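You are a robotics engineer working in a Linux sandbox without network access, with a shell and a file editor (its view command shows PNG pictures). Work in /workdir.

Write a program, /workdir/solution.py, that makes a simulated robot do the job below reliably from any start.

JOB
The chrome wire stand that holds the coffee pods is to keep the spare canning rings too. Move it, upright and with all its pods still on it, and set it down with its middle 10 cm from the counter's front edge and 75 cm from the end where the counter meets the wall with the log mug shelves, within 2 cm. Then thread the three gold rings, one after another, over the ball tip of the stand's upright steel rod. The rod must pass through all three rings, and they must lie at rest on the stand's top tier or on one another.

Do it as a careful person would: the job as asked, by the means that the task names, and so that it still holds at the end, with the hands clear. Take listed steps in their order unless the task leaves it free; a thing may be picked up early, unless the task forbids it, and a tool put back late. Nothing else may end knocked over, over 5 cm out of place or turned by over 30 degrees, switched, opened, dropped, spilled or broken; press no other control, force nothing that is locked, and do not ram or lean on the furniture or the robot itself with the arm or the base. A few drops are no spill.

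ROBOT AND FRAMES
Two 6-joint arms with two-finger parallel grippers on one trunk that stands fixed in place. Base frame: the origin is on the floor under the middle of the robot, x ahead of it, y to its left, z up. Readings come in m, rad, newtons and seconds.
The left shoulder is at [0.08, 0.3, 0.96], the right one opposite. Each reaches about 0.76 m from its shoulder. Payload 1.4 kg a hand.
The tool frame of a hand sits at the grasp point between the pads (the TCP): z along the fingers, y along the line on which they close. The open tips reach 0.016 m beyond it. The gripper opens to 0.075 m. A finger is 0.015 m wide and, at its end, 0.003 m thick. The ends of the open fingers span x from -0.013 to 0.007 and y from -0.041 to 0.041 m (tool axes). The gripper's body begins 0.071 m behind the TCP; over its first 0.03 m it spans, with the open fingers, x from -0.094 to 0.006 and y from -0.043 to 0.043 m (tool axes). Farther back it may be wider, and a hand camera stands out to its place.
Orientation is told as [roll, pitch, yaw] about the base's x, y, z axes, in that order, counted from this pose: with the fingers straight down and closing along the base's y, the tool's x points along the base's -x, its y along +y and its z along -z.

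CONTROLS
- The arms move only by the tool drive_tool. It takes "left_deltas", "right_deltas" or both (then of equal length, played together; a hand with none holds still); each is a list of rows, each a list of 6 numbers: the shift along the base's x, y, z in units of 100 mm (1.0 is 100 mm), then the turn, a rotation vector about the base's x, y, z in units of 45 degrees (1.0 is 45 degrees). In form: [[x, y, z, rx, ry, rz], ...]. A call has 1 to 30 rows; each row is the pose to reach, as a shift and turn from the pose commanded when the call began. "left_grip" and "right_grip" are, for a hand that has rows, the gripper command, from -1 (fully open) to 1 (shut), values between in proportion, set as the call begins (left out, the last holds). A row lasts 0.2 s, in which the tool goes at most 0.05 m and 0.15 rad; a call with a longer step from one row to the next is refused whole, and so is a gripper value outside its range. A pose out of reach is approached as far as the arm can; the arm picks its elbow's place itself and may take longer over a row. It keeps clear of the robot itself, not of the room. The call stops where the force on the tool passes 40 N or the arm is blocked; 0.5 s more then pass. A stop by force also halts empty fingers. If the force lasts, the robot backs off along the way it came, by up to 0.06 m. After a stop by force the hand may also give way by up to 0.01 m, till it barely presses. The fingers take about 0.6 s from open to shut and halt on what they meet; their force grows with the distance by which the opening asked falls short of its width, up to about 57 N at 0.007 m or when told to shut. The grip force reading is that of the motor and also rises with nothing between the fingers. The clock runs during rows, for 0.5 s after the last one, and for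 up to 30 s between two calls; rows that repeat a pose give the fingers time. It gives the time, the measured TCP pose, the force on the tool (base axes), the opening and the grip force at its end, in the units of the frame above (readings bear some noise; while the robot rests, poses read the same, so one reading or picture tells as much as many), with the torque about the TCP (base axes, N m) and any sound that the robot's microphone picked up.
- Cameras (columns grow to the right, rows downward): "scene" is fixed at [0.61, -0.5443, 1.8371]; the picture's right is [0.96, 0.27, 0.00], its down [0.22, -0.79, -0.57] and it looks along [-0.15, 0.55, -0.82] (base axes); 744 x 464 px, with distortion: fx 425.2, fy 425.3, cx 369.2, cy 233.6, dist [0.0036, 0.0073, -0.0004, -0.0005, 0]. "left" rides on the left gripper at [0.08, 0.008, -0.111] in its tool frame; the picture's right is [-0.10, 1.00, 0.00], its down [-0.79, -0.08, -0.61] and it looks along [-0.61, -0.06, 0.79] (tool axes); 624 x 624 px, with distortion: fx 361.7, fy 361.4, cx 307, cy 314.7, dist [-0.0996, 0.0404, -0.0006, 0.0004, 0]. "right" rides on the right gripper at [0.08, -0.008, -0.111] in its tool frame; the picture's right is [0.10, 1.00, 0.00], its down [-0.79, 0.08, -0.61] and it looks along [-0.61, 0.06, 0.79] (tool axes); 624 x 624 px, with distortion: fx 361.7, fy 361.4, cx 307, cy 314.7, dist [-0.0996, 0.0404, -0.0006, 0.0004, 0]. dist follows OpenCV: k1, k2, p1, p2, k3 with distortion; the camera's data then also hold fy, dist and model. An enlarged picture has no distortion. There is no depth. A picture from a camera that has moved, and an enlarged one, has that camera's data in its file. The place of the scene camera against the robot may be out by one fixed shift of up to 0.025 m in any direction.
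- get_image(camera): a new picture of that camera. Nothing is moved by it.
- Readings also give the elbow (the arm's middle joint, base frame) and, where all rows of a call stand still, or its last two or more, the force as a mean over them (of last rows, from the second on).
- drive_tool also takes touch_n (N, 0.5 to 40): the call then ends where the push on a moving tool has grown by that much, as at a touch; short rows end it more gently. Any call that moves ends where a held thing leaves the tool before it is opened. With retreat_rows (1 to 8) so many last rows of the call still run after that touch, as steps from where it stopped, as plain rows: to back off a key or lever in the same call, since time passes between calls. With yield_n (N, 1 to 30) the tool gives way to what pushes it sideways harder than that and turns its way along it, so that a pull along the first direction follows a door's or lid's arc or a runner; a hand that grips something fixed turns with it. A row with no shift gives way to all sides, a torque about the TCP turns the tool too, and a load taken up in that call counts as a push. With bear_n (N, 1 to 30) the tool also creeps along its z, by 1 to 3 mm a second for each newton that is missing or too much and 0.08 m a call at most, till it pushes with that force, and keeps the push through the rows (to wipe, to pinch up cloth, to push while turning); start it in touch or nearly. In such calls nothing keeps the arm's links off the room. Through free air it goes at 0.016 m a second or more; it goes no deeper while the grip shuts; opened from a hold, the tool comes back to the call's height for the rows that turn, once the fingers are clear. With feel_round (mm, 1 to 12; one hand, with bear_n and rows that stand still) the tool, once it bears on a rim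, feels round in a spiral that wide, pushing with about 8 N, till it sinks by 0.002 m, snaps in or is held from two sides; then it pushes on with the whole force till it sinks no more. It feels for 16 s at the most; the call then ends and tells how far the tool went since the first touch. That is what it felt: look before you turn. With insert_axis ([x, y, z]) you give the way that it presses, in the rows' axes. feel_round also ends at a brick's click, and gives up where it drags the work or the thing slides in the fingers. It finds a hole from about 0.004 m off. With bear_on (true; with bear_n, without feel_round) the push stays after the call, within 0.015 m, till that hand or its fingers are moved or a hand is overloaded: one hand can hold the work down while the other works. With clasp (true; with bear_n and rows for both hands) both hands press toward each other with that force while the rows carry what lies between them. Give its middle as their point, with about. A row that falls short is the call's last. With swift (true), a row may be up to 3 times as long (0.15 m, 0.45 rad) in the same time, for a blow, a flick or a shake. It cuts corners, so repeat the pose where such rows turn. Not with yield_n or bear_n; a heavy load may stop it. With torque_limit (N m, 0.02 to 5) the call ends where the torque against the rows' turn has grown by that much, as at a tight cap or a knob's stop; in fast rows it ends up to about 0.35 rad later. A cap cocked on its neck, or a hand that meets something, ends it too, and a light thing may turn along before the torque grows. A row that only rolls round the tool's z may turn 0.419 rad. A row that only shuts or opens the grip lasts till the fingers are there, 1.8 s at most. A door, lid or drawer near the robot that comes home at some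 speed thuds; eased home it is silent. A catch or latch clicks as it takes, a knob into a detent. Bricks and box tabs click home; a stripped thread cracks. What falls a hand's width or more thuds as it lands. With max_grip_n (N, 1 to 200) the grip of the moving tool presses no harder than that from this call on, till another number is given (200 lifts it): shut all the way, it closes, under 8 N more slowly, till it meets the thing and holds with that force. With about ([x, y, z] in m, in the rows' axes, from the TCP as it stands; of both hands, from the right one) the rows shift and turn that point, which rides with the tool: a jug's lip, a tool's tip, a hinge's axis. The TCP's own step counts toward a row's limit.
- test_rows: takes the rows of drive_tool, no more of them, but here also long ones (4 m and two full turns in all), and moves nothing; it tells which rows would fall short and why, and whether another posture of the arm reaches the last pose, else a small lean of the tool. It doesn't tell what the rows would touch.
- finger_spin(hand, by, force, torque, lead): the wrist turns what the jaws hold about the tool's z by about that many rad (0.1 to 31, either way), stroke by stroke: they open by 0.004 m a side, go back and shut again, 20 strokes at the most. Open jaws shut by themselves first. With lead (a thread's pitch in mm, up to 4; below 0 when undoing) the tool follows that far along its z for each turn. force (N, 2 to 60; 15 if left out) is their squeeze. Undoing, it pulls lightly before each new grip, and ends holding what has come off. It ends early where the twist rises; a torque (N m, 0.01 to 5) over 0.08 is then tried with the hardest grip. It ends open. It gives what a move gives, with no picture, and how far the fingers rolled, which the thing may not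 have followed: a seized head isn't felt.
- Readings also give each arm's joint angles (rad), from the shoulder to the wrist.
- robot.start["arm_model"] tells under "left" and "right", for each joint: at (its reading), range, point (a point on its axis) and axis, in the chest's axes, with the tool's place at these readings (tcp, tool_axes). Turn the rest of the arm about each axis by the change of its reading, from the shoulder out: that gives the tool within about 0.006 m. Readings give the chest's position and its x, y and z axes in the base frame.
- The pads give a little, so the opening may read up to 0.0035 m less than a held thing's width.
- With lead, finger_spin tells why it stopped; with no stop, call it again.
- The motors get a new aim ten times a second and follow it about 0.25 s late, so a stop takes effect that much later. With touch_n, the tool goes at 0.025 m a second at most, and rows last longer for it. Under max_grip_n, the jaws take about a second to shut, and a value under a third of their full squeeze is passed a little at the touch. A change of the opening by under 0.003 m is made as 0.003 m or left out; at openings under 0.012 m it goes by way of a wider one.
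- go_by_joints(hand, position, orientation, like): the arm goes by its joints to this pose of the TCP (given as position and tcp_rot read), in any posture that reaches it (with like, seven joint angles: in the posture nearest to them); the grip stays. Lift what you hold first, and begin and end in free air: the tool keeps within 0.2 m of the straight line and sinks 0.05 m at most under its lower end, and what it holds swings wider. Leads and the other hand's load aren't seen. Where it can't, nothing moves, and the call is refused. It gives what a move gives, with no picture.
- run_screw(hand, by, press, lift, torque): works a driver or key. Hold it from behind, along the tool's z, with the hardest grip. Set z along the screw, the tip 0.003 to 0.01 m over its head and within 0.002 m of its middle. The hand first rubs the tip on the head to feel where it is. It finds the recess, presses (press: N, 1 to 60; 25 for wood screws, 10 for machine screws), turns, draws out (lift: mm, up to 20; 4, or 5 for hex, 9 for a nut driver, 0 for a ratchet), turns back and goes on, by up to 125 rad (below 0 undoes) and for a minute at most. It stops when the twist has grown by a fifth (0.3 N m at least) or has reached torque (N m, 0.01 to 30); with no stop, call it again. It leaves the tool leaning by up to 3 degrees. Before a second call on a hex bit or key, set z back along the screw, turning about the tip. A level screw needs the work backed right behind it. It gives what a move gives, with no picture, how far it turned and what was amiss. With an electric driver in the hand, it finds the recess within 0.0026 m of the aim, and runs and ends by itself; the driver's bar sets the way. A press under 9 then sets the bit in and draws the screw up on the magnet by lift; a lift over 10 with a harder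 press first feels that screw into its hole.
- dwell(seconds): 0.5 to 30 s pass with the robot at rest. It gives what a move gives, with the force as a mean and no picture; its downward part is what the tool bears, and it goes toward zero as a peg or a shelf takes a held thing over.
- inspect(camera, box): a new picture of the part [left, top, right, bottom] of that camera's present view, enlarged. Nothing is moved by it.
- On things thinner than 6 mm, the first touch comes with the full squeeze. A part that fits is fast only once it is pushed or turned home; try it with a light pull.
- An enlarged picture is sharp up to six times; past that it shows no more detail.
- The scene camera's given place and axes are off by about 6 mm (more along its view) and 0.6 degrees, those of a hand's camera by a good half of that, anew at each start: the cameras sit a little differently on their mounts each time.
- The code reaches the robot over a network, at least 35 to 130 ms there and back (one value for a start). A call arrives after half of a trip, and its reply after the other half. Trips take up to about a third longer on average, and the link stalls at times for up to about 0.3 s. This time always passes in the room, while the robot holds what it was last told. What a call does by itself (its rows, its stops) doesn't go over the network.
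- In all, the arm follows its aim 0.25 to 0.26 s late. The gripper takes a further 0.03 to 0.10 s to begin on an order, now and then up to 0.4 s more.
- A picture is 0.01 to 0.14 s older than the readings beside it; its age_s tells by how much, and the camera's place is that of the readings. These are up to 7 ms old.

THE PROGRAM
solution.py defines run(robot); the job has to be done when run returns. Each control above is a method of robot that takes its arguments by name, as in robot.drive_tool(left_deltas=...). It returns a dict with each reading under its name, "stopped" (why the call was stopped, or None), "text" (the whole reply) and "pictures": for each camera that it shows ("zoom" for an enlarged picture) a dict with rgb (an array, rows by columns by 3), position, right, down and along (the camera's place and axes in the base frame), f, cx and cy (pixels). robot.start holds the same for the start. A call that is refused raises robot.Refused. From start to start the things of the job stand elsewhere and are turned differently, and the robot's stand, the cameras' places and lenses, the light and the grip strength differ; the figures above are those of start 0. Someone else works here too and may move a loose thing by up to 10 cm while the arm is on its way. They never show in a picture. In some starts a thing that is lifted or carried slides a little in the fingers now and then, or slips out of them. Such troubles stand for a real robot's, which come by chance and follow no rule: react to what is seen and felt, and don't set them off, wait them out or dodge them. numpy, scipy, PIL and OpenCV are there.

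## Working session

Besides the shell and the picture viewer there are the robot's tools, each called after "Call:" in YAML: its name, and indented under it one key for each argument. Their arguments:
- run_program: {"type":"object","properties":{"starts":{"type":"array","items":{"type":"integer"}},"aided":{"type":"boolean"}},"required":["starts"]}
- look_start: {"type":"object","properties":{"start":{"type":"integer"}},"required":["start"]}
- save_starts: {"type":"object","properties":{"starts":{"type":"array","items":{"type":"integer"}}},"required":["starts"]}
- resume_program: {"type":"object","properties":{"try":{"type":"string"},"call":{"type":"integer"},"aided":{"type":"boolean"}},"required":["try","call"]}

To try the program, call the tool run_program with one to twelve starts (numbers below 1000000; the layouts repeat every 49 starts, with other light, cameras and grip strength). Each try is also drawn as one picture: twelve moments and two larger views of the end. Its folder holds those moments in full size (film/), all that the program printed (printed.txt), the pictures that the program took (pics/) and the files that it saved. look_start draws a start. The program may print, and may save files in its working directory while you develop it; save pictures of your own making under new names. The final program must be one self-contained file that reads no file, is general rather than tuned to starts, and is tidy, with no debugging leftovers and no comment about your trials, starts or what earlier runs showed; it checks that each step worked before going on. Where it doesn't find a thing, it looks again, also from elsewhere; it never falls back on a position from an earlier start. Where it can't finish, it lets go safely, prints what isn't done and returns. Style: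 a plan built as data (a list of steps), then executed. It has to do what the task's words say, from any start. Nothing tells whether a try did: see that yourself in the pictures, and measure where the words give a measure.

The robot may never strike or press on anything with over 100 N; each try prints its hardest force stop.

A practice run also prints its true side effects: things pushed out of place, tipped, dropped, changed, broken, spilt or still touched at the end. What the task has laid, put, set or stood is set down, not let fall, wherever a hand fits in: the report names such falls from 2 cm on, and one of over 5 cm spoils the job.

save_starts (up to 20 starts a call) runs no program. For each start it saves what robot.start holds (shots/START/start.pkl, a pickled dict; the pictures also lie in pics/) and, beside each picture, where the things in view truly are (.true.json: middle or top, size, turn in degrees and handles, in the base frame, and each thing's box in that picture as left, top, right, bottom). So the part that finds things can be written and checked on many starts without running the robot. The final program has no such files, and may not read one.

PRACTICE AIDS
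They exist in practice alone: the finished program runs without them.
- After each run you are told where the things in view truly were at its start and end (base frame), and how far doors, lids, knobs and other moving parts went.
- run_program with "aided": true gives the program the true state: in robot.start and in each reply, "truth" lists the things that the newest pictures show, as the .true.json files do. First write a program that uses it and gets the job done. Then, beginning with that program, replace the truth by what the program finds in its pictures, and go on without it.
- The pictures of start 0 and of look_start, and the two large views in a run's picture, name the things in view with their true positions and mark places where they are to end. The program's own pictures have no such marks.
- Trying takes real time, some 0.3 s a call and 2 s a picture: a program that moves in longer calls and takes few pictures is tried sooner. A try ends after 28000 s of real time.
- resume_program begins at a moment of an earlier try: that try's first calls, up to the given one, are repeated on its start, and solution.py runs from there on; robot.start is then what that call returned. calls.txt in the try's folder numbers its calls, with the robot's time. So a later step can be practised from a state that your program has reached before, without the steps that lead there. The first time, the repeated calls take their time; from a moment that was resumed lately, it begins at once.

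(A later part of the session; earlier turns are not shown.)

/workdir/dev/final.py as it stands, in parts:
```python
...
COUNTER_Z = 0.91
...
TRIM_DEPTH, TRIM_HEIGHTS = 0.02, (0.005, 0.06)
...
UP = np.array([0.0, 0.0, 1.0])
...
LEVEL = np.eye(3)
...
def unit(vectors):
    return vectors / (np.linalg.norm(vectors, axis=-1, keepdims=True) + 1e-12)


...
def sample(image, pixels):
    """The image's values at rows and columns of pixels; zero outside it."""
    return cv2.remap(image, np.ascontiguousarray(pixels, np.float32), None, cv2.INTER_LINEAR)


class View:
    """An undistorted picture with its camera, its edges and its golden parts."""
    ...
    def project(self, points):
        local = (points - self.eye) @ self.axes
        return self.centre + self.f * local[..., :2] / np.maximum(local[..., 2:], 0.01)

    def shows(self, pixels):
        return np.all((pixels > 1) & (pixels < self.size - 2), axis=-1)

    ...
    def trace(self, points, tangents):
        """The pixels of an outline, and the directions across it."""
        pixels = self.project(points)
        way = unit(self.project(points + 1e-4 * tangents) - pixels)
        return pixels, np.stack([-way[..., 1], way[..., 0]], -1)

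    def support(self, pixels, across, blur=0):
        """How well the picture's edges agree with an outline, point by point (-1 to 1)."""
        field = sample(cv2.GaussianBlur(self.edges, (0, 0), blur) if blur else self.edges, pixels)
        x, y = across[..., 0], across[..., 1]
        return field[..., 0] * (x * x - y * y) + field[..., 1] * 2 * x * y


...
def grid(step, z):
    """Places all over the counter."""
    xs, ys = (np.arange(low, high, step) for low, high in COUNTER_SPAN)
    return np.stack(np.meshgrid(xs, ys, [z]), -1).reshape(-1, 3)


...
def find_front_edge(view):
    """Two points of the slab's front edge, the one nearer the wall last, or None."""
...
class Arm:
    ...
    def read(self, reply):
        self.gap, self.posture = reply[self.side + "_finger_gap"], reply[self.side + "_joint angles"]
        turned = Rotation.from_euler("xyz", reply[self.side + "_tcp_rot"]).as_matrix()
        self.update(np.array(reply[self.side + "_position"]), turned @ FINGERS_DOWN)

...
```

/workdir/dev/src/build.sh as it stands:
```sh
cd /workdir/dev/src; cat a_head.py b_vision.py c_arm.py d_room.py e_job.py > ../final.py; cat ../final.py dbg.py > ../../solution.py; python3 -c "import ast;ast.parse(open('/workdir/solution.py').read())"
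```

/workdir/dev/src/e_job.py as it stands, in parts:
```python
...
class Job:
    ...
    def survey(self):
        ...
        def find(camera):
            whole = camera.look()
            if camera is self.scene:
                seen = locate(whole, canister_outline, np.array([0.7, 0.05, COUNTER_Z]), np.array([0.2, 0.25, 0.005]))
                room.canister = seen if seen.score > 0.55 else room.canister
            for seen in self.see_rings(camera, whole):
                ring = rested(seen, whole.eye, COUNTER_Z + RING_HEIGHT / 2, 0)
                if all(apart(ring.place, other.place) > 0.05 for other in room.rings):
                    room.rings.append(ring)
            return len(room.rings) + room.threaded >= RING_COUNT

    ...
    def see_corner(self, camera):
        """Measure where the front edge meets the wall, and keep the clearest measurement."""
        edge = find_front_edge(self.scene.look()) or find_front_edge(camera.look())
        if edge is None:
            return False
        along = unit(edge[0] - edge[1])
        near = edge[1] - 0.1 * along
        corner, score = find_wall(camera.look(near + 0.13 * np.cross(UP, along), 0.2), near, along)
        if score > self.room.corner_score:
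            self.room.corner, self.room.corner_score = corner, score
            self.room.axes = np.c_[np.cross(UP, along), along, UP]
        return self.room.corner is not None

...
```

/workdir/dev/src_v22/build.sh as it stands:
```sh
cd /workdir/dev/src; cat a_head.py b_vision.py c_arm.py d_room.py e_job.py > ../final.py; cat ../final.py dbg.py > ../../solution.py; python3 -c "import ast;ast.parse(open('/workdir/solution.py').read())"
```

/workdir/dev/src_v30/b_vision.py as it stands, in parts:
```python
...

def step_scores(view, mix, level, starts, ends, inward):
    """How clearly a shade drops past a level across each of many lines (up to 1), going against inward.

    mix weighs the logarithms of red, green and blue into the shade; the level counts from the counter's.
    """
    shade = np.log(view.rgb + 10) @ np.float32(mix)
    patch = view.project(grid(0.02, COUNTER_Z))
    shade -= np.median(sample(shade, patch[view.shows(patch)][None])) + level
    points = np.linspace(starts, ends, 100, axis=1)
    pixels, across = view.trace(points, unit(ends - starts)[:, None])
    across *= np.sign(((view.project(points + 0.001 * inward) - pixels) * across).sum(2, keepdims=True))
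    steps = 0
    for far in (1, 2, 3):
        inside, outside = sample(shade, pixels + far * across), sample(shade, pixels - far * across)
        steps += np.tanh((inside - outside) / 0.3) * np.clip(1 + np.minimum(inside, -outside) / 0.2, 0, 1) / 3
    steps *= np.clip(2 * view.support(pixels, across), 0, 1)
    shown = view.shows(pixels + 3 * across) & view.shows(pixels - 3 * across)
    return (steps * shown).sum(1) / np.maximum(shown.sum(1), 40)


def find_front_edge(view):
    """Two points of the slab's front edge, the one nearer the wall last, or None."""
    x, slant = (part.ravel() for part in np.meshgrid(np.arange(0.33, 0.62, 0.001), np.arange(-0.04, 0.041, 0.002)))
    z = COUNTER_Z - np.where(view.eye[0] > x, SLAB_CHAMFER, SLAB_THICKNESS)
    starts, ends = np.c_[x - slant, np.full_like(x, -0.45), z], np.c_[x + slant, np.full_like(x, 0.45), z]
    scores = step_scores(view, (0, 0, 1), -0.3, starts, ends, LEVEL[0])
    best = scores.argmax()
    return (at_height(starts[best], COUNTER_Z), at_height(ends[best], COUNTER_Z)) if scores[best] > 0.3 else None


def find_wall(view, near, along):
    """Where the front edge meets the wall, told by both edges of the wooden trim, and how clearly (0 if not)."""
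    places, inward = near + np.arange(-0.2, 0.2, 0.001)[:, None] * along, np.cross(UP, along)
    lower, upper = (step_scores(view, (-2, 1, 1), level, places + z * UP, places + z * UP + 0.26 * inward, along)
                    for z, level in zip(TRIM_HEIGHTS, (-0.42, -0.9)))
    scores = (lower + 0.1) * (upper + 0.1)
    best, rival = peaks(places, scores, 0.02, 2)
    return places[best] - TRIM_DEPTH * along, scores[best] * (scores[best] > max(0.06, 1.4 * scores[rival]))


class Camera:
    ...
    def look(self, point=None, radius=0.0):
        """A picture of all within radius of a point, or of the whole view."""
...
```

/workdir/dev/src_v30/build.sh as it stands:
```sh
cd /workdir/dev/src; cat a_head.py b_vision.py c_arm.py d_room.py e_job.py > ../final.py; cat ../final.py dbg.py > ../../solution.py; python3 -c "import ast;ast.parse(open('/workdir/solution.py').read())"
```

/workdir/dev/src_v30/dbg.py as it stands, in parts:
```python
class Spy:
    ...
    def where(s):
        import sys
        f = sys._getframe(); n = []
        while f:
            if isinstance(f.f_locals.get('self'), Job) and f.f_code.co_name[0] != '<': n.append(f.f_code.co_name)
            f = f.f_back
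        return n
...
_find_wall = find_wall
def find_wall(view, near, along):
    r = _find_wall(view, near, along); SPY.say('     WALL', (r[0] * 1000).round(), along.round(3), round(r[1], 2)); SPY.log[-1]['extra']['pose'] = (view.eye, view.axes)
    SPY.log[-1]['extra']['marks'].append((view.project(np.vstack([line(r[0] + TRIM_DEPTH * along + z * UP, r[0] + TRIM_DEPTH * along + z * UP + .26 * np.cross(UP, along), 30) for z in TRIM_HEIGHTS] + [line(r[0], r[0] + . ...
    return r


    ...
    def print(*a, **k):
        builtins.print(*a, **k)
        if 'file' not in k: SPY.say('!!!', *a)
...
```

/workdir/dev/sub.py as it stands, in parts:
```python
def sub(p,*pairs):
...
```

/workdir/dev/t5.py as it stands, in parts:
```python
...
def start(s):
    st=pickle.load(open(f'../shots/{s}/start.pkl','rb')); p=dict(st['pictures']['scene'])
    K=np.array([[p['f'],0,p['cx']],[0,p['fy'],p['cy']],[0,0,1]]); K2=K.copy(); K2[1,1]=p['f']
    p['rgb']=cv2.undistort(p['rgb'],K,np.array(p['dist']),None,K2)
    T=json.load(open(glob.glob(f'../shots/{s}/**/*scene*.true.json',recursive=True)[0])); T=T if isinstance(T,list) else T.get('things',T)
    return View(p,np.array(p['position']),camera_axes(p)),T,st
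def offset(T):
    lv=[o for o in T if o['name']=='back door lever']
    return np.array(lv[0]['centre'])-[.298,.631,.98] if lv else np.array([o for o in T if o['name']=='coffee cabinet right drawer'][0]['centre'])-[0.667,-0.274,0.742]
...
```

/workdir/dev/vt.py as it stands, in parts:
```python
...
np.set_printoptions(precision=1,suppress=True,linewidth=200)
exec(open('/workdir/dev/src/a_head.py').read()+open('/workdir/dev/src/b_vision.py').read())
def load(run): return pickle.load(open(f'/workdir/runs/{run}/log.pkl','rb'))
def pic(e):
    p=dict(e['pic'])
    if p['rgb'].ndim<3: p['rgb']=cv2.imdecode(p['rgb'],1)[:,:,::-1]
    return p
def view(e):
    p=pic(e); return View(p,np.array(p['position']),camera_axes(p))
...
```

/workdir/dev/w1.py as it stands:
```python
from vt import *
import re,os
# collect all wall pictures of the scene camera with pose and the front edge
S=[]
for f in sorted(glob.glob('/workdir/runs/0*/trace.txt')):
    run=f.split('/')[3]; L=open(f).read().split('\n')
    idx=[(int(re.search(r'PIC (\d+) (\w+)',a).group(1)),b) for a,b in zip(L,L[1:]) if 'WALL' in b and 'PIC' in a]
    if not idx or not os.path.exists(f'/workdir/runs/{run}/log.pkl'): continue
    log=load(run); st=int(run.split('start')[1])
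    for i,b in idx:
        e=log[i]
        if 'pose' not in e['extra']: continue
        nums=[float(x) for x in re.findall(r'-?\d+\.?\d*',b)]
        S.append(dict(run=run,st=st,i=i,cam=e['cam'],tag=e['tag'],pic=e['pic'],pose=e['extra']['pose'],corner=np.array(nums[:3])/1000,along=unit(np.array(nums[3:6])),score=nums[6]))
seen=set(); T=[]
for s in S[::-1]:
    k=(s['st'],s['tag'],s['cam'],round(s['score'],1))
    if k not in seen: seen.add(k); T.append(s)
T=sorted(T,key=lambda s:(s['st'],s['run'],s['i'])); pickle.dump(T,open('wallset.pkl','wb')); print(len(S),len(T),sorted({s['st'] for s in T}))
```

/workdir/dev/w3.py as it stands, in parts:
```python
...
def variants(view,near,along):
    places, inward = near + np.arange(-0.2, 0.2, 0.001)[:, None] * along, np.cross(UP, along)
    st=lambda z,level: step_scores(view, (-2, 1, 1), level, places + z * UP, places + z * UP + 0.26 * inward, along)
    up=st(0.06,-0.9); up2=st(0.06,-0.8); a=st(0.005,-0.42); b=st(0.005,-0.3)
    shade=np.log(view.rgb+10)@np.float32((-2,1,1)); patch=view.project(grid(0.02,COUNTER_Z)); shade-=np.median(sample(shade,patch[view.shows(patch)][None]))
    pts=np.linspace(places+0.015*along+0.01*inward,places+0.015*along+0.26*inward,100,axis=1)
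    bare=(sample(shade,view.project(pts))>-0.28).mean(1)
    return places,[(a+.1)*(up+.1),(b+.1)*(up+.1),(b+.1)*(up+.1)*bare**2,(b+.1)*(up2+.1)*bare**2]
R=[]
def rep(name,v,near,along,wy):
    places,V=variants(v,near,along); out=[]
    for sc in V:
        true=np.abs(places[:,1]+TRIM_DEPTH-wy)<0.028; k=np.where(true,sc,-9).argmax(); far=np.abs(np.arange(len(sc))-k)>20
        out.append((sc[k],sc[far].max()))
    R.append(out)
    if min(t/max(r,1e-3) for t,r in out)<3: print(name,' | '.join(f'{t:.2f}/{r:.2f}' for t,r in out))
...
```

```bash
cd /workdir/dev; python3 - <<'E'
s=open('w3.py').read()
s=s.replace("""    bare=(sample(shade,view.project(pts))>-0.28).mean(1)
    return places,[(a+.1)*(up+.1),(b+.1)*(up+.1),(b+.1)*(up+.1)*bare**2,(b+.1)*(up2+.1)*bare**2]""",
"""    sh=sample(shade,view.project(pts)); ok=view.shows(view.project(pts)); n=np.maximum(ok.sum(1),40)
    bare=((sh>-0.28)&ok).sum(1)/n; both=((np.abs(sh)<0.28)&ok).sum(1)/n; wood=((sh<-0.28)&ok).sum(1)/n
    base=(b+.1)*(up2+.1)
    return places,[base*bare**2,base*both,base*both**2,base*np.clip(1-2*wood,0,1),base*np.clip(both-wood,0,1)]""")
s=s.replace("<3:","<5:")
s+='''
import t5
P=pickle.load(open('cal.pkl','rb')); R=[]
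for s in range(36):
    v,T,st=t5.start(s); off=t5.offset(T); v.eye,v.axes=P[s]; a,b=find_front_edge(v); al=unit(a-b)
    rep(f'shot{s}',v,b-0.1*al,al,.55+off[1])
R=np.array(R); print(len(R),'min true',R[:,:,0].min(0),'max rival',R[:,:,1].max(0),'min ratio',(R[:,:,0]/R[:,:,1]).min(0))
'''
open('w3.py','w').write(s)
E
python3 w3.py 2>&1 | tail -30
```

```text
032_start8 search 0.18/0.17 | 0.15/0.22 | 0.11/0.14 | 0.18/0.14 | 0.14/0.12
58 min true [0.18 0.15 0.11 0.15 0.11] max rival [0.17 0.22 0.14 0.14 0.12] min ratio [1.08 0.69 0.79 1.32 1.18]
shot0 0.24/0.06 | 0.32/0.05 | 0.24/0.05 | 0.21/0.06 | 0.21/0.05
shot1 0.10/0.04 | 0.11/0.06 | 0.10/0.04 | 0.10/0.03 | 0.10/0.03
shot2 0.10/0.04 | 0.13/0.03 | 0.10/0.02 | 0.09/0.03 | 0.09/0.02
shot3 0.25/0.06 | 0.33/0.07 | 0.25/0.06 | 0.23/0.06 | 0.23/0.06
shot4 0.29/0.08 | 0.33/0.09 | 0.29/0.07 | 0.28/0.08 | 0.28/0.07
shot7 0.22/0.04 | 0.28/0.04 | 0.22/0.03 | 0.21/0.04 | 0.21/0.04
shot8 0.19/0.04 | 0.22/0.04 | 0.17/0.04 | 0.17/0.03 | 0.16/0.03
shot9 0.08/0.03 | 0.05/0.04 | 0.03/0.02 | 0.08/0.02 | 0.05/0.02
shot10 0.11/0.03 | 0.08/0.02 | 0.05/0.01 | 0.11/0.03 | 0.07/0.02
shot11 0.34/0.09 | 0.40/0.11 | 0.34/0.09 | 0.33/0.09 | 0.33/0.09
shot12 0.07/0.05 | 0.11/0.05 | 0.07/0.04 | 0.03/0.05 | 0.03/0.05
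shot13 0.15/0.05 | 0.21/0.05 | 0.14/0.04 | 0.12/0.05 | 0.11/0.04
shot14 0.15/0.05 | 0.14/0.04 | 0.11/0.03 | 0.15/0.05 | 0.13/0.04
shot15 0.20/0.03 | 0.11/0.03 | 0.06/0.02 | 0.20/0.03 | 0.11/0.03
shot16 0.21/0.09 | 0.29/0.10 | 0.21/0.09 | 0.19/0.08 | 0.19/0.08
shot17 0.04/0.06 | 0.04/0.08 | 0.02/0.05 | 0.04/0.05 | 0.02/0.05
shot20 0.21/0.04 | 0.30/0.03 | 0.21/0.03 | 0.18/0.04 | 0.18/0.03
shot21 0.09/0.03 | 0.05/0.03 | 0.03/0.01 | 0.09/0.03 | 0.05/0.02
shot22 0.09/0.03 | 0.08/0.03 | 0.05/0.02 | 0.09/0.03 | 0.06/0.03
shot23 0.15/0.04 | 0.17/0.03 | 0.15/0.03 | 0.15/0.04 | 0.15/0.03
shot27 0.08/0.07 | 0.09/0.05 | 0.05/0.03 | 0.06/0.07 | 0.03/0.04
shot29 0.08/0.03 | 0.12/0.04 | 0.08/0.03 | 0.07/0.03 | 0.07/0.03
shot30 0.13/0.03 | 0.15/0.03 | 0.13/0.03 | 0.13/0.03 | 0.13/0.03
shot31 0.06/0.03 | 0.06/0.04 | 0.04/0.02 | 0.06/0.03 | 0.04/0.03
shot32 0.25/0.07 | 0.27/0.08 | 0.17/0.07 | 0.22/0.06 | 0.17/0.06
shot33 0.14/0.03 | 0.10/0.04 | 0.05/0.03 | 0.13/0.03 | 0.08/0.03
shot34 0.30/0.07 | 0.34/0.08 | 0.30/0.07 | 0.30/0.07 | 0.30/0.07
36 min true [0.04 0.04 0.02 0.03 0.02] max rival [0.09 0.11 0.09 0.09 0.09] min ratio [0.7  0.47 0.38 0.65 0.41]
```

```bash
cd /workdir/dev; sed -i "s/S.append(dict(run=run,/S.append(dict(whole=log[i-1]['pic'],wholecam=log[i-1]['cam'],run=run,/" w1.py; python3 w1.py; cat > w4.py <<'E'
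from vt import *
np.set_printoptions(precision=2)
T=pickle.load(open('wallset.pkl','rb'))
OY={1:.05,3:.05,6:.05,7:.05,16:.05,17:.05,18:.05,19:.1,20:.05,21:.05,22:.05,26:.1}
def counter_colour(view):
    patch = view.project(grid(0.02, COUNTER_Z))
    return np.median(sample(view.rgb, patch[view.shows(patch)][None]), axis=(0, 1))
def steps_of(view, shade, starts, ends, inward):
    points = np.linspace(starts, ends, 100, axis=1)
    pixels, across = view.trace(points, unit(ends - starts)[:, None])
    across *= np.sign(((view.project(points + 0.001 * inward) - pixels) * across).sum(2, keepdims=True))
    steps = 0
    for far in (1, 2, 3):
        inside, outside = sample(shade, pixels + far * across), sample(shade, pixels - far * across)
        steps += np.tanh((inside - outside) / 0.3) * np.clip(1 + np.minimum(inside, -outside) / 0.2, 0, 1) / 3
    steps *= np.clip(2 * view.support(pixels, across), 0, 1)
    shown = view.shows(pixels + 3 * across) & view.shows(pixels - 3 * across)
    return (steps * shown).sum(1) / np.maximum(shown.sum(1), 40)
R=[]; prof=[]
for s in T:
    if s['cam']!='scene' or s['wholecam']!='scene': continue
    v=View(pic(s),*s['pose']); w=View(pic(dict(pic=s['whole'])),*s['pose']); 
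    p=pic(dict(pic=s['whole']))
    wy=.55+OY.get(s['st'],0); along=s['along']; near=s['corner']+along*(s['corner'][1]-.55)
    shade=np.float32(np.log((v.rgb+10)/(counter_colour(w)+10))@(-2,1,1))
    places, inward = near + np.arange(-0.2, 0.2, 0.001)[:, None] * along, np.cross(UP, along)
    def med(d,z):
        P=v.project(s['corner']+d*along+z*UP+np.linspace(0.02,0.2,50)[:,None]*inward); ok=v.shows(P); return np.median(sample(shade,P[ok][None])) if ok.any() else np.nan
    if 'move_stand' in s['tag']: prof.append([med(.05,0),med(.03,0),med(.02,.012),med(.02,.03),med(.02,.052),med(.01,.06),med(0,.07)])
    st=lambda z,level: steps_of(v, shade-level, places + z * UP, places + z * UP + 0.26 * inward, along)
    pts=v.project(np.linspace(places+0.015*along+0.01*inward,places+0.015*along+0.26*inward,100,axis=1)); wood=(sample(shade,pts)<-0.35).mean(1)
    a=(st(.005,-.42)+.1)*(st(.06,-.9)+.1); b=(st(.005,-.35)+.1)*(st(.06,-.85)+.1); out=[]
    for sc in (a,b,b*(1-wood)**2,b*np.clip(1-2*wood,0,1)):
        true=np.abs(places[:,1]+TRIM_DEPTH-wy)<0.028; k=np.where(true,sc,-9).argmax(); far=np.abs(np.arange(len(sc))-k)>20
        out.append((sc[k],sc[far].max()))
    R.append(out)
    if min(t/max(r,1e-3) for t,r in out)<4: print(s['run'],s['tag'][11:],' | '.join(f'{t:.2f}/{r:.2f}' for t,r in out))
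R=np.array(R); print(len(R),'min true',R[:,:,0].min(0),'max rival',R[:,:,1].max(0),'min ratio',(R[:,:,0]/R[:,:,1]).min(0))
print(np.nanmin(prof,0),np.nanmedian(prof,0),np.nanmax(prof,0),sep='\n')
E
python3 w4.py
```

```text
104 59 [0, 1, 2, 3, 4, 5, 6, 7, 8, 9, 10, 11, 12, 14, 15, 16, 17, 19, 20, 21, 22, 26, 27, 28, 29, 31, 33, 35]
012_start1 search 0.10/0.06 | 0.12/0.07 | 0.12/0.06 | 0.12/0.06
012_start1 move_stand 0.17/0.06 | 0.26/0.06 | 0.26/0.04 | 0.26/0.04
032_start6 search 0.18/0.10 | 0.27/0.10 | 0.27/0.02 | 0.27/0.02
032_start6 move_stand 0.25/0.10 | 0.42/0.10 | 0.42/0.03 | 0.42/0.01
032_start8 search 0.36/0.35 | 0.41/0.33 | 0.35/0.01 | 0.35/0.01
032_start8 move_stand 0.54/0.32 | 0.57/0.25 | 0.55/0.01 | 0.55/0.01
032_start9 search 0.49/0.14 | 0.51/0.14 | 0.46/0.02 | 0.46/0.02
031_start12 search 0.28/0.13 | 0.32/0.12 | 0.26/0.03 | 0.26/0.03
031_start29 search 0.20/0.12 | 0.26/0.13 | 0.23/0.03 | 0.23/0.03
58 min true [0.1  0.12 0.12 0.12] max rival [0.35 0.33 0.08 0.08] min ratio [1.01 1.23 1.95 1.95]
[-0.19 -0.22 -0.82 -0.75 -0.71 -1.09 -1.52]
[-0.11 -0.13 -0.71 -0.65 -0.61 -1.   -1.38]
[ 0.2   0.14 -0.43 -0.17 -0.35 -0.77 -0.53]
```

```bash
cd /workdir/dev; python3 - <<'E'
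from sub import sub
sub('b_vision.py',
(("def step_scores(view, mix","    points = np.linspace(starts, ends, 100, axis=1)"),
'''def counter_colour(view):
    """The commonest colour of the counter's front part."""
    places = grid(0.01, COUNTER_Z)
    pixels = view.project(places[(places[:, 0] < 0.65) & (np.abs(places[:, 1]) < 0.45)])
    return np.median(sample(view.rgb, pixels[view.shows(pixels)][None]), axis=(0, 1))


def shade_of(view, colour, mix):
    """A weighed sum of the logarithms of red, green and blue that is zero for the colour given."""
    return np.float32(np.log((view.rgb + 10) / (colour + 10)) @ mix)


def step_scores(view, shade, starts, ends, inward):
    """How clearly a shade drops past zero across each of many lines (up to 1), going against inward."""
'''),
("step_scores(view, (0, 0, 1), -0.3, starts, ends, LEVEL[0])","step_scores(view, shade_of(view, counter_colour(view), (0, 0, 1)) + 0.3, starts, ends, LEVEL[0])"),
(("def find_wall(view, near, along):","    best, rival = peaks"),
'''def find_wall(view, colour, near, along):
    """Where the front edge meets the wall, and how clearly (0 if not).

    It is told by both edges of the wooden trim, with the counter's colour and no wood before them.
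    """
    places, inward = near + np.arange(-0.2, 0.2, 0.001)[:, None] * along, 0.26 * np.cross(UP, along)
    paleness = shade_of(view, colour, (-2, 1, 1))
    lower, upper = (step_scores(view, paleness + drop, places + z * UP, places + z * UP + inward, along)
                    for z, drop in zip(TRIM_HEIGHTS, (0.33, 0.82)))
    before = np.linspace(places, places + inward, 100, axis=1) + 0.015 * along
    wooden = (sample(paleness, view.project(before)) < -0.33).mean(1)
    scores = (lower + 0.1) * (upper + 0.1) * (1 - wooden) ** 2
'''),
("max(0.06, 1.4 * scores[rival])","max(0.08, 2 * scores[rival])"),
)
sub('e_job.py',
(("        edge = find_front_edge(self.scene.look()) or","        if score > self.room.corner_score:"),
'''        whole = camera.look()
        edge = find_front_edge(self.scene.look() if camera.arm else whole) or find_front_edge(whole)
        if edge is None:
            return False
        along = unit(edge[0] - edge[1])
        near = edge[1] - 0.1 * along
        corner, score = find_wall(camera.look(near + 0.13 * np.cross(UP, along), 0.2), counter_colour(whole), near, along)
'''))
s=open('src/dbg.py').read()
s=s.replace("def find_wall(view, near, along):\n    r = _find_wall(view, near, along)","def find_wall(view, colour, near, along):\n    r = _find_wall(view, colour, near, along)")
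open('src/dbg.py','w').write(s)
E
cat > w5.py <<'E'
from vt import *
np.set_printoptions(precision=2)
T=pickle.load(open('wallset.pkl','rb'))
OY={1:.05,3:.05,6:.05,7:.05,16:.05,17:.05,18:.05,19:.1,20:.05,21:.05,22:.05,26:.1}
_p=peaks; sc=[]
def peaks(places,scores,*a): r=_p(places,scores,*a); sc.append(scores[r]); return r
out=[]
for s in T:
    if s['cam']!='scene' or s['wholecam']!='scene': continue
    v=View(pic(s),*s['pose']); w=View(pic(dict(pic=s['whole'])),*s['pose'])
    a,b=find_front_edge(w); along=unit(a-b); c,score=find_wall(v,counter_colour(w),b-0.1*along,along)
    out.append(f"{s['st']}{s['tag'][11]} {((c-s['corner'])*1000)[:2].round().astype(int)} {sc[-1][0]:.2f}/{sc[-1][1]:.2f}")
print(' | '.join(out))
import t5
P=pickle.load(open('cal.pkl','rb')); out=[]
for s in range(36):
    v,T,st=t5.start(s); off=t5.offset(T); v.eye,v.axes=P[s]; a,b=find_front_edge(v); out.append(f"{s}:{(((a+b)/2-off)[0]-.455)*1000:.0f}")
print(' '.join(out))
E
python3 w5.py
```

```text
Traceback (most recent call last):
  File "/workdir/dev/w5.py", line 12, in <module>
    out.append(f"{s['st']}{s['tag'][11]} {((c-s['corner'])*1000)[:2].round().astype(int)} {sc[-1][0]:.2f}/{sc[-1][1]:.2f}")
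                                                                                           ~~^^^^
IndexError: list index out of range
```

```bash
cd /workdir/dev; sed -i 's/^out=\[\]$/import vt; vt.peaks=peaks; out=[]/' w5.py; python3 w5.py
```

```text
0s [ 1 -2] 0.33/0.07 | 0m [ 0 -1] 0.83/0.07 | 1s [1 0] 0.19/0.07 | 1m [0 0] 0.39/0.01 | 2s [ 0 -2] 0.43/0.07 | 2m [ 0 -1] 0.85/0.06 | 3s [ 0 -1] 0.28/0.04 | 3m [-1  0] 0.89/0.04 | 4s [ 0 -2] 0.35/0.06 | 4m [ 0 -1] 0.92/0.07 | 5s [0 0] 0.34/0.04 | 5m [0 0] 0.78/0.02 | 6s [ 0 -1] 0.36/0.02 | 6m [0 0] 0.63/0.02 | 7s [-2 -1] 0.44/0.08 | 7m [ 0 -1] 0.87/0.08 | 8s [  2 -55] 0.19/0.05 | 8m [ 1 -1] 0.40/0.06 | 9s [ 0 -2] 0.44/0.04 | 9m [-1 -1] 0.84/0.04 | 10s [ 0 -1] 0.22/0.03 | 10m [ 0 -1] 0.85/0.05 | 11s [ 0 -1] 0.43/0.05 | 11s [ 0 -1] 0.43/0.05 | 11m [ 1 -1] 0.86/0.07 | 12s [ 0 -2] 0.09/0.04 | 12m [ 0 -2] 0.77/0.05 | 14s [ 0 -2] 0.84/0.10 | 15s [ 0 -1] 0.72/0.06 | 15m [ 0 -1] 0.89/0.06 | 16s [0 0] 0.52/0.02 | 16m [0 0] 0.81/0.02 | 17s [ 0 -2] 0.37/0.09 | 17m [ 0 -1] 0.86/0.07 | 19s [ 1 -1] 0.59/0.07 | 19m [ 0 -1] 0.73/0.07 | 20s [ 1 -1] 0.20/0.04 | 20m [ 0 -1] 0.81/0.06 | 21s [ 0 -1] 0.18/0.06 | 21m [ 0 -1] 0.87/0.08 | 22s [ 0 -1] 0.73/0.09 | 22s [ 0 -1] 0.76/0.08 | 22m [-1 -1] 0.88/0.06 | 26s [ 0 -1] 0.20/0.04 | 26m [ 0 -1] 0.80/0.08 | 27s [ 0 -2] 0.22/0.05 | 27m [ 0 -1] 0.88/0.07 | 28s [ 0 -1] 0.40/0.06 | 28m [ 0 -1] 0.84/0.08 | 29s [-2 -1] 0.25/0.05 | 29m [ 0 -1] 0.58/0.08 | 31s [ 0 -1] 0.59/0.07 | 31m [ 0 -1] 0.85/0.08 | 33s [ 0 -2] 0.64/0.05 | 33m [ 0 -1] 0.86/0.07 | 35s [ 0 -1] 0.49/0.03 | 35m [1 0] 0.88/0.02 | 35m [ 0 -1] 0.88/0.02
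0:-4 1:-1 2:-1 3:-1 4:-1 5:1 6:-1 7:1 8:-4 9:-2 10:-3 11:1 12:-1 13:0 14:0 15:-1 16:0 17:0 18:-1 19:-1 20:0 21:0 22:4 23:-1 24:1 25:-1 26:-1 27:0 28:-1 29:2 30:0 31:0 32:1 33:0 34:1 35:2
```

```bash
cd /workdir/dev; cat > w6.py <<'E'
from vt import *
np.set_printoptions(precision=2)
T=pickle.load(open('wallset.pkl','rb'))
OY={1:.05,3:.05,6:.05,7:.05,16:.05,17:.05,18:.05,19:.1,20:.05,21:.05,22:.05,26:.1}
R={}; prof=[]
for s in T:
    if s['cam']!='scene' or s['wholecam']!='scene': continue
    view=View(pic(s),*s['pose']); w=View(pic(dict(pic=s['whole'])),*s['pose']); colour=counter_colour(w)
    wy=.55+OY.get(s['st'],0); along=s['along']; near=s['corner']+along*(s['corner'][1]-.55)
    places, inward = near + np.arange(-0.2, 0.2, 0.001)[:, None] * along, 0.26 * np.cross(UP, along)
    pal = shade_of(view, colour, (-2, 1, 1)); rows=np.linspace(places, places + inward, 100, axis=1)
    def med(d,z):
        P=view.project(s['corner']+d*along+z*UP+np.linspace(0.1,0.8,50)[:,None]*inward); ok=view.shows(P); return np.median(sample(pal,P[ok][None])) if ok.any() else np.nan
    if 'move_stand' in s['tag']: prof.append([med(.05,0),med(.03,0),med(.02,.012),med(.02,.03),med(.02,.052),med(.01,.06),med(0,.07)])
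    st=lambda z,d: step_scores(view, pal + d, places + z * UP, places + z * UP + inward, along)
    LO={d:st(.005,d) for d in (.33,.4,.47)}; UPP={d:st(.06,d) for d in (.82,.9,.97)}
    for d1,lo in LO.items():
        wood=lambda o:(sample(pal, view.project(rows+o)) < -d1).mean(1)
        b,f=wood(.015*along),wood(.03*UP)
        for d2,up in UPP.items():
            for k,m in enumerate(((1-b)**2,(1-b)**2*np.sqrt(f),np.clip(f-b,0,1))):
                sc=(lo+.1)*(up+.1)*m
                true=np.abs(places[:,1]+TRIM_DEPTH-wy)<0.028; i=np.where(true,sc,-9).argmax(); far=np.abs(np.arange(len(sc))-i)>20
                R.setdefault((d1,d2,k),[]).append((sc[i],sc[far].max()))
for k,r in R.items():
    r=np.array(r); print(k,'true',np.sort(r[:,0])[:3],'rival',np.sort(r[:,1])[-2:],'ratio',np.sort(r[:,0]/r[:,1])[:3])
print(np.nanmin(prof,0),np.nanmedian(prof,0),np.nanmax(prof,0),sep='\n')
E
python3 w6.py
```

```text
(0.33, 0.82, 0) true [0.1  0.18 0.19] rival [0.09 0.1 ] ratio [2.79 2.91 3.13]
(0.33, 0.82, 1) true [0.1  0.15 0.18] rival [0.05 0.05] ratio [2.96 3.77 4.96]
(0.33, 0.82, 2) true [0.12 0.17 0.18] rival [0.04 0.04] ratio [ 3.02  6.82 10.47]
(0.33, 0.9, 0) true [0.1  0.18 0.19] rival [0.07 0.09] ratio [2.77 3.92 4.01]
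(0.33, 0.9, 1) true [0.1  0.15 0.18] rival [0.04 0.05] ratio [2.82 4.71 7.13]
(0.33, 0.9, 2) true [0.12 0.16 0.17] rival [0.04 0.04] ratio [2.88 8.53 9.48]
(0.33, 0.97, 0) true [0.1  0.17 0.18] rival [0.06 0.07] ratio [2.51 4.82 5.9 ]
(0.33, 0.97, 1) true [0.1  0.13 0.14] rival [0.02 0.05] ratio [2.55 7.05 7.09]
(0.33, 0.97, 2) true [0.1  0.11 0.17] rival [0.04 0.04] ratio [2.61 6.14 9.44]
(0.4, 0.82, 0) true [0.12 0.19 0.25] rival [0.09 0.1 ] ratio [2.8  3.63 5.1 ]
(0.4, 0.82, 1) true [0.12 0.15 0.21] rival [0.04 0.05] ratio [ 2.93  6.55 10.36]
(0.4, 0.82, 2) true [0.11 0.16 0.2 ] rival [0.04 0.05] ratio [3.11 8.41 9.21]
(0.4, 0.9, 0) true [0.12 0.19 0.24] rival [0.07 0.09] ratio [2.66 5.17 6.02]
(0.4, 0.9, 1) true [0.12 0.14 0.2 ] rival [0.03 0.05] ratio [ 2.79  9.22 12.96]
(0.4, 0.9, 2) true [0.11 0.15 0.16] rival [0.04 0.05] ratio [2.96 8.25 8.34]
(0.4, 0.97, 0) true [0.12 0.17 0.17] rival [0.06 0.07] ratio [2.41 6.52 8.08]
(0.4, 0.97, 1) true [0.12 0.13 0.13] rival [0.03 0.05] ratio [2.52 8.41 9.  ]
(0.4, 0.97, 2) true [0.09 0.1  0.15] rival [0.04 0.05] ratio [2.68 4.84 5.35]
(0.47, 0.82, 0) true [0.19 0.19 0.26] rival [0.1 0.1] ratio [2.64 4.95 5.66]
(0.47, 0.82, 1) true [0.14 0.19 0.21] rival [0.05 0.08] ratio [2.71 5.93 8.62]
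(0.47, 0.82, 2) true [0.1  0.15 0.15] rival [0.04 0.09] ratio [2.82 3.62 5.45]
(0.47, 0.9, 0) true [0.18 0.19 0.26] rival [0.08 0.09] ratio [2.51 6.67 6.95]
(0.47, 0.9, 1) true [0.13 0.19 0.19] rival [0.05 0.08] ratio [2.58 4.61 7.38]
(0.47, 0.9, 2) true [0.1  0.13 0.15] rival [0.04 0.09] ratio [2.68 2.82 4.91]
(0.47, 0.97, 0) true [0.16 0.17 0.19] rival [0.07 0.08] ratio [2.27 4.18 4.96]
(0.47, 0.97, 1) true [0.11 0.12 0.19] rival [0.05 0.08] ratio [2.34 2.77 4.38]
(0.47, 0.97, 2) true [0.08 0.09 0.13] rival [0.05 0.09] ratio [1.69 2.43 3.03]
[-0.24 -0.28 -0.87 -0.79 -0.75 -1.2  -1.67]
[-0.18 -0.19 -0.78 -0.72 -0.68 -1.07 -1.44]
[ 0.12  0.05 -0.5  -0.3  -0.22 -0.83 -0.56]
```

```bash
cd /workdir/dev; python3 - <<'E'
from sub import sub
sub('b_vision.py',
(("    It is told by both edges of the wooden trim","    best, rival = peaks"),
'''    It is told by both edges of the wooden trim, with wood between them and the bare counter before them.
    """
    places, inward = near + np.arange(-0.2, 0.2, 0.001)[:, None] * along, 0.26 * np.cross(UP, along)
    paleness = shade_of(view, colour, (-2, 1, 1))
    lower, upper = (step_scores(view, paleness + drop, places + z * UP, places + z * UP + inward, along)
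                    for z, drop in zip(TRIM_HEIGHTS, (0.4, 0.85)))
    foot = np.linspace(places, places + inward, 100, axis=1)
    between, before = ((sample(paleness, view.project(foot + shift)) < -0.4).mean(1) for shift in (0.03 * UP, 0.015 * along))
    scores = (lower + 0.1) * (upper + 0.1) * np.maximum(between - before, 0)
'''),
("max(0.08, 2 * scores[rival])","max(0.07, 2 * scores[rival])"),
)
E
python3 w5.py | head -1 | tr '|' '\n' | awk '{print $NF, $1}' | sort | head -5 | tr '\n' ';'; python3 w5.py | head -1 | grep -o '[0-9]*[sm] \[[^]]*\]' | grep -v '\[ *-\?[012] \+-\?[012]\]'; sh build.sh
```

```text
0.12/0.04 1s;0.14/0.02 29s;0.19/0.01 6s;0.20/0.02 12s;0.22/0.01 1m;8s [  2 -55]
```

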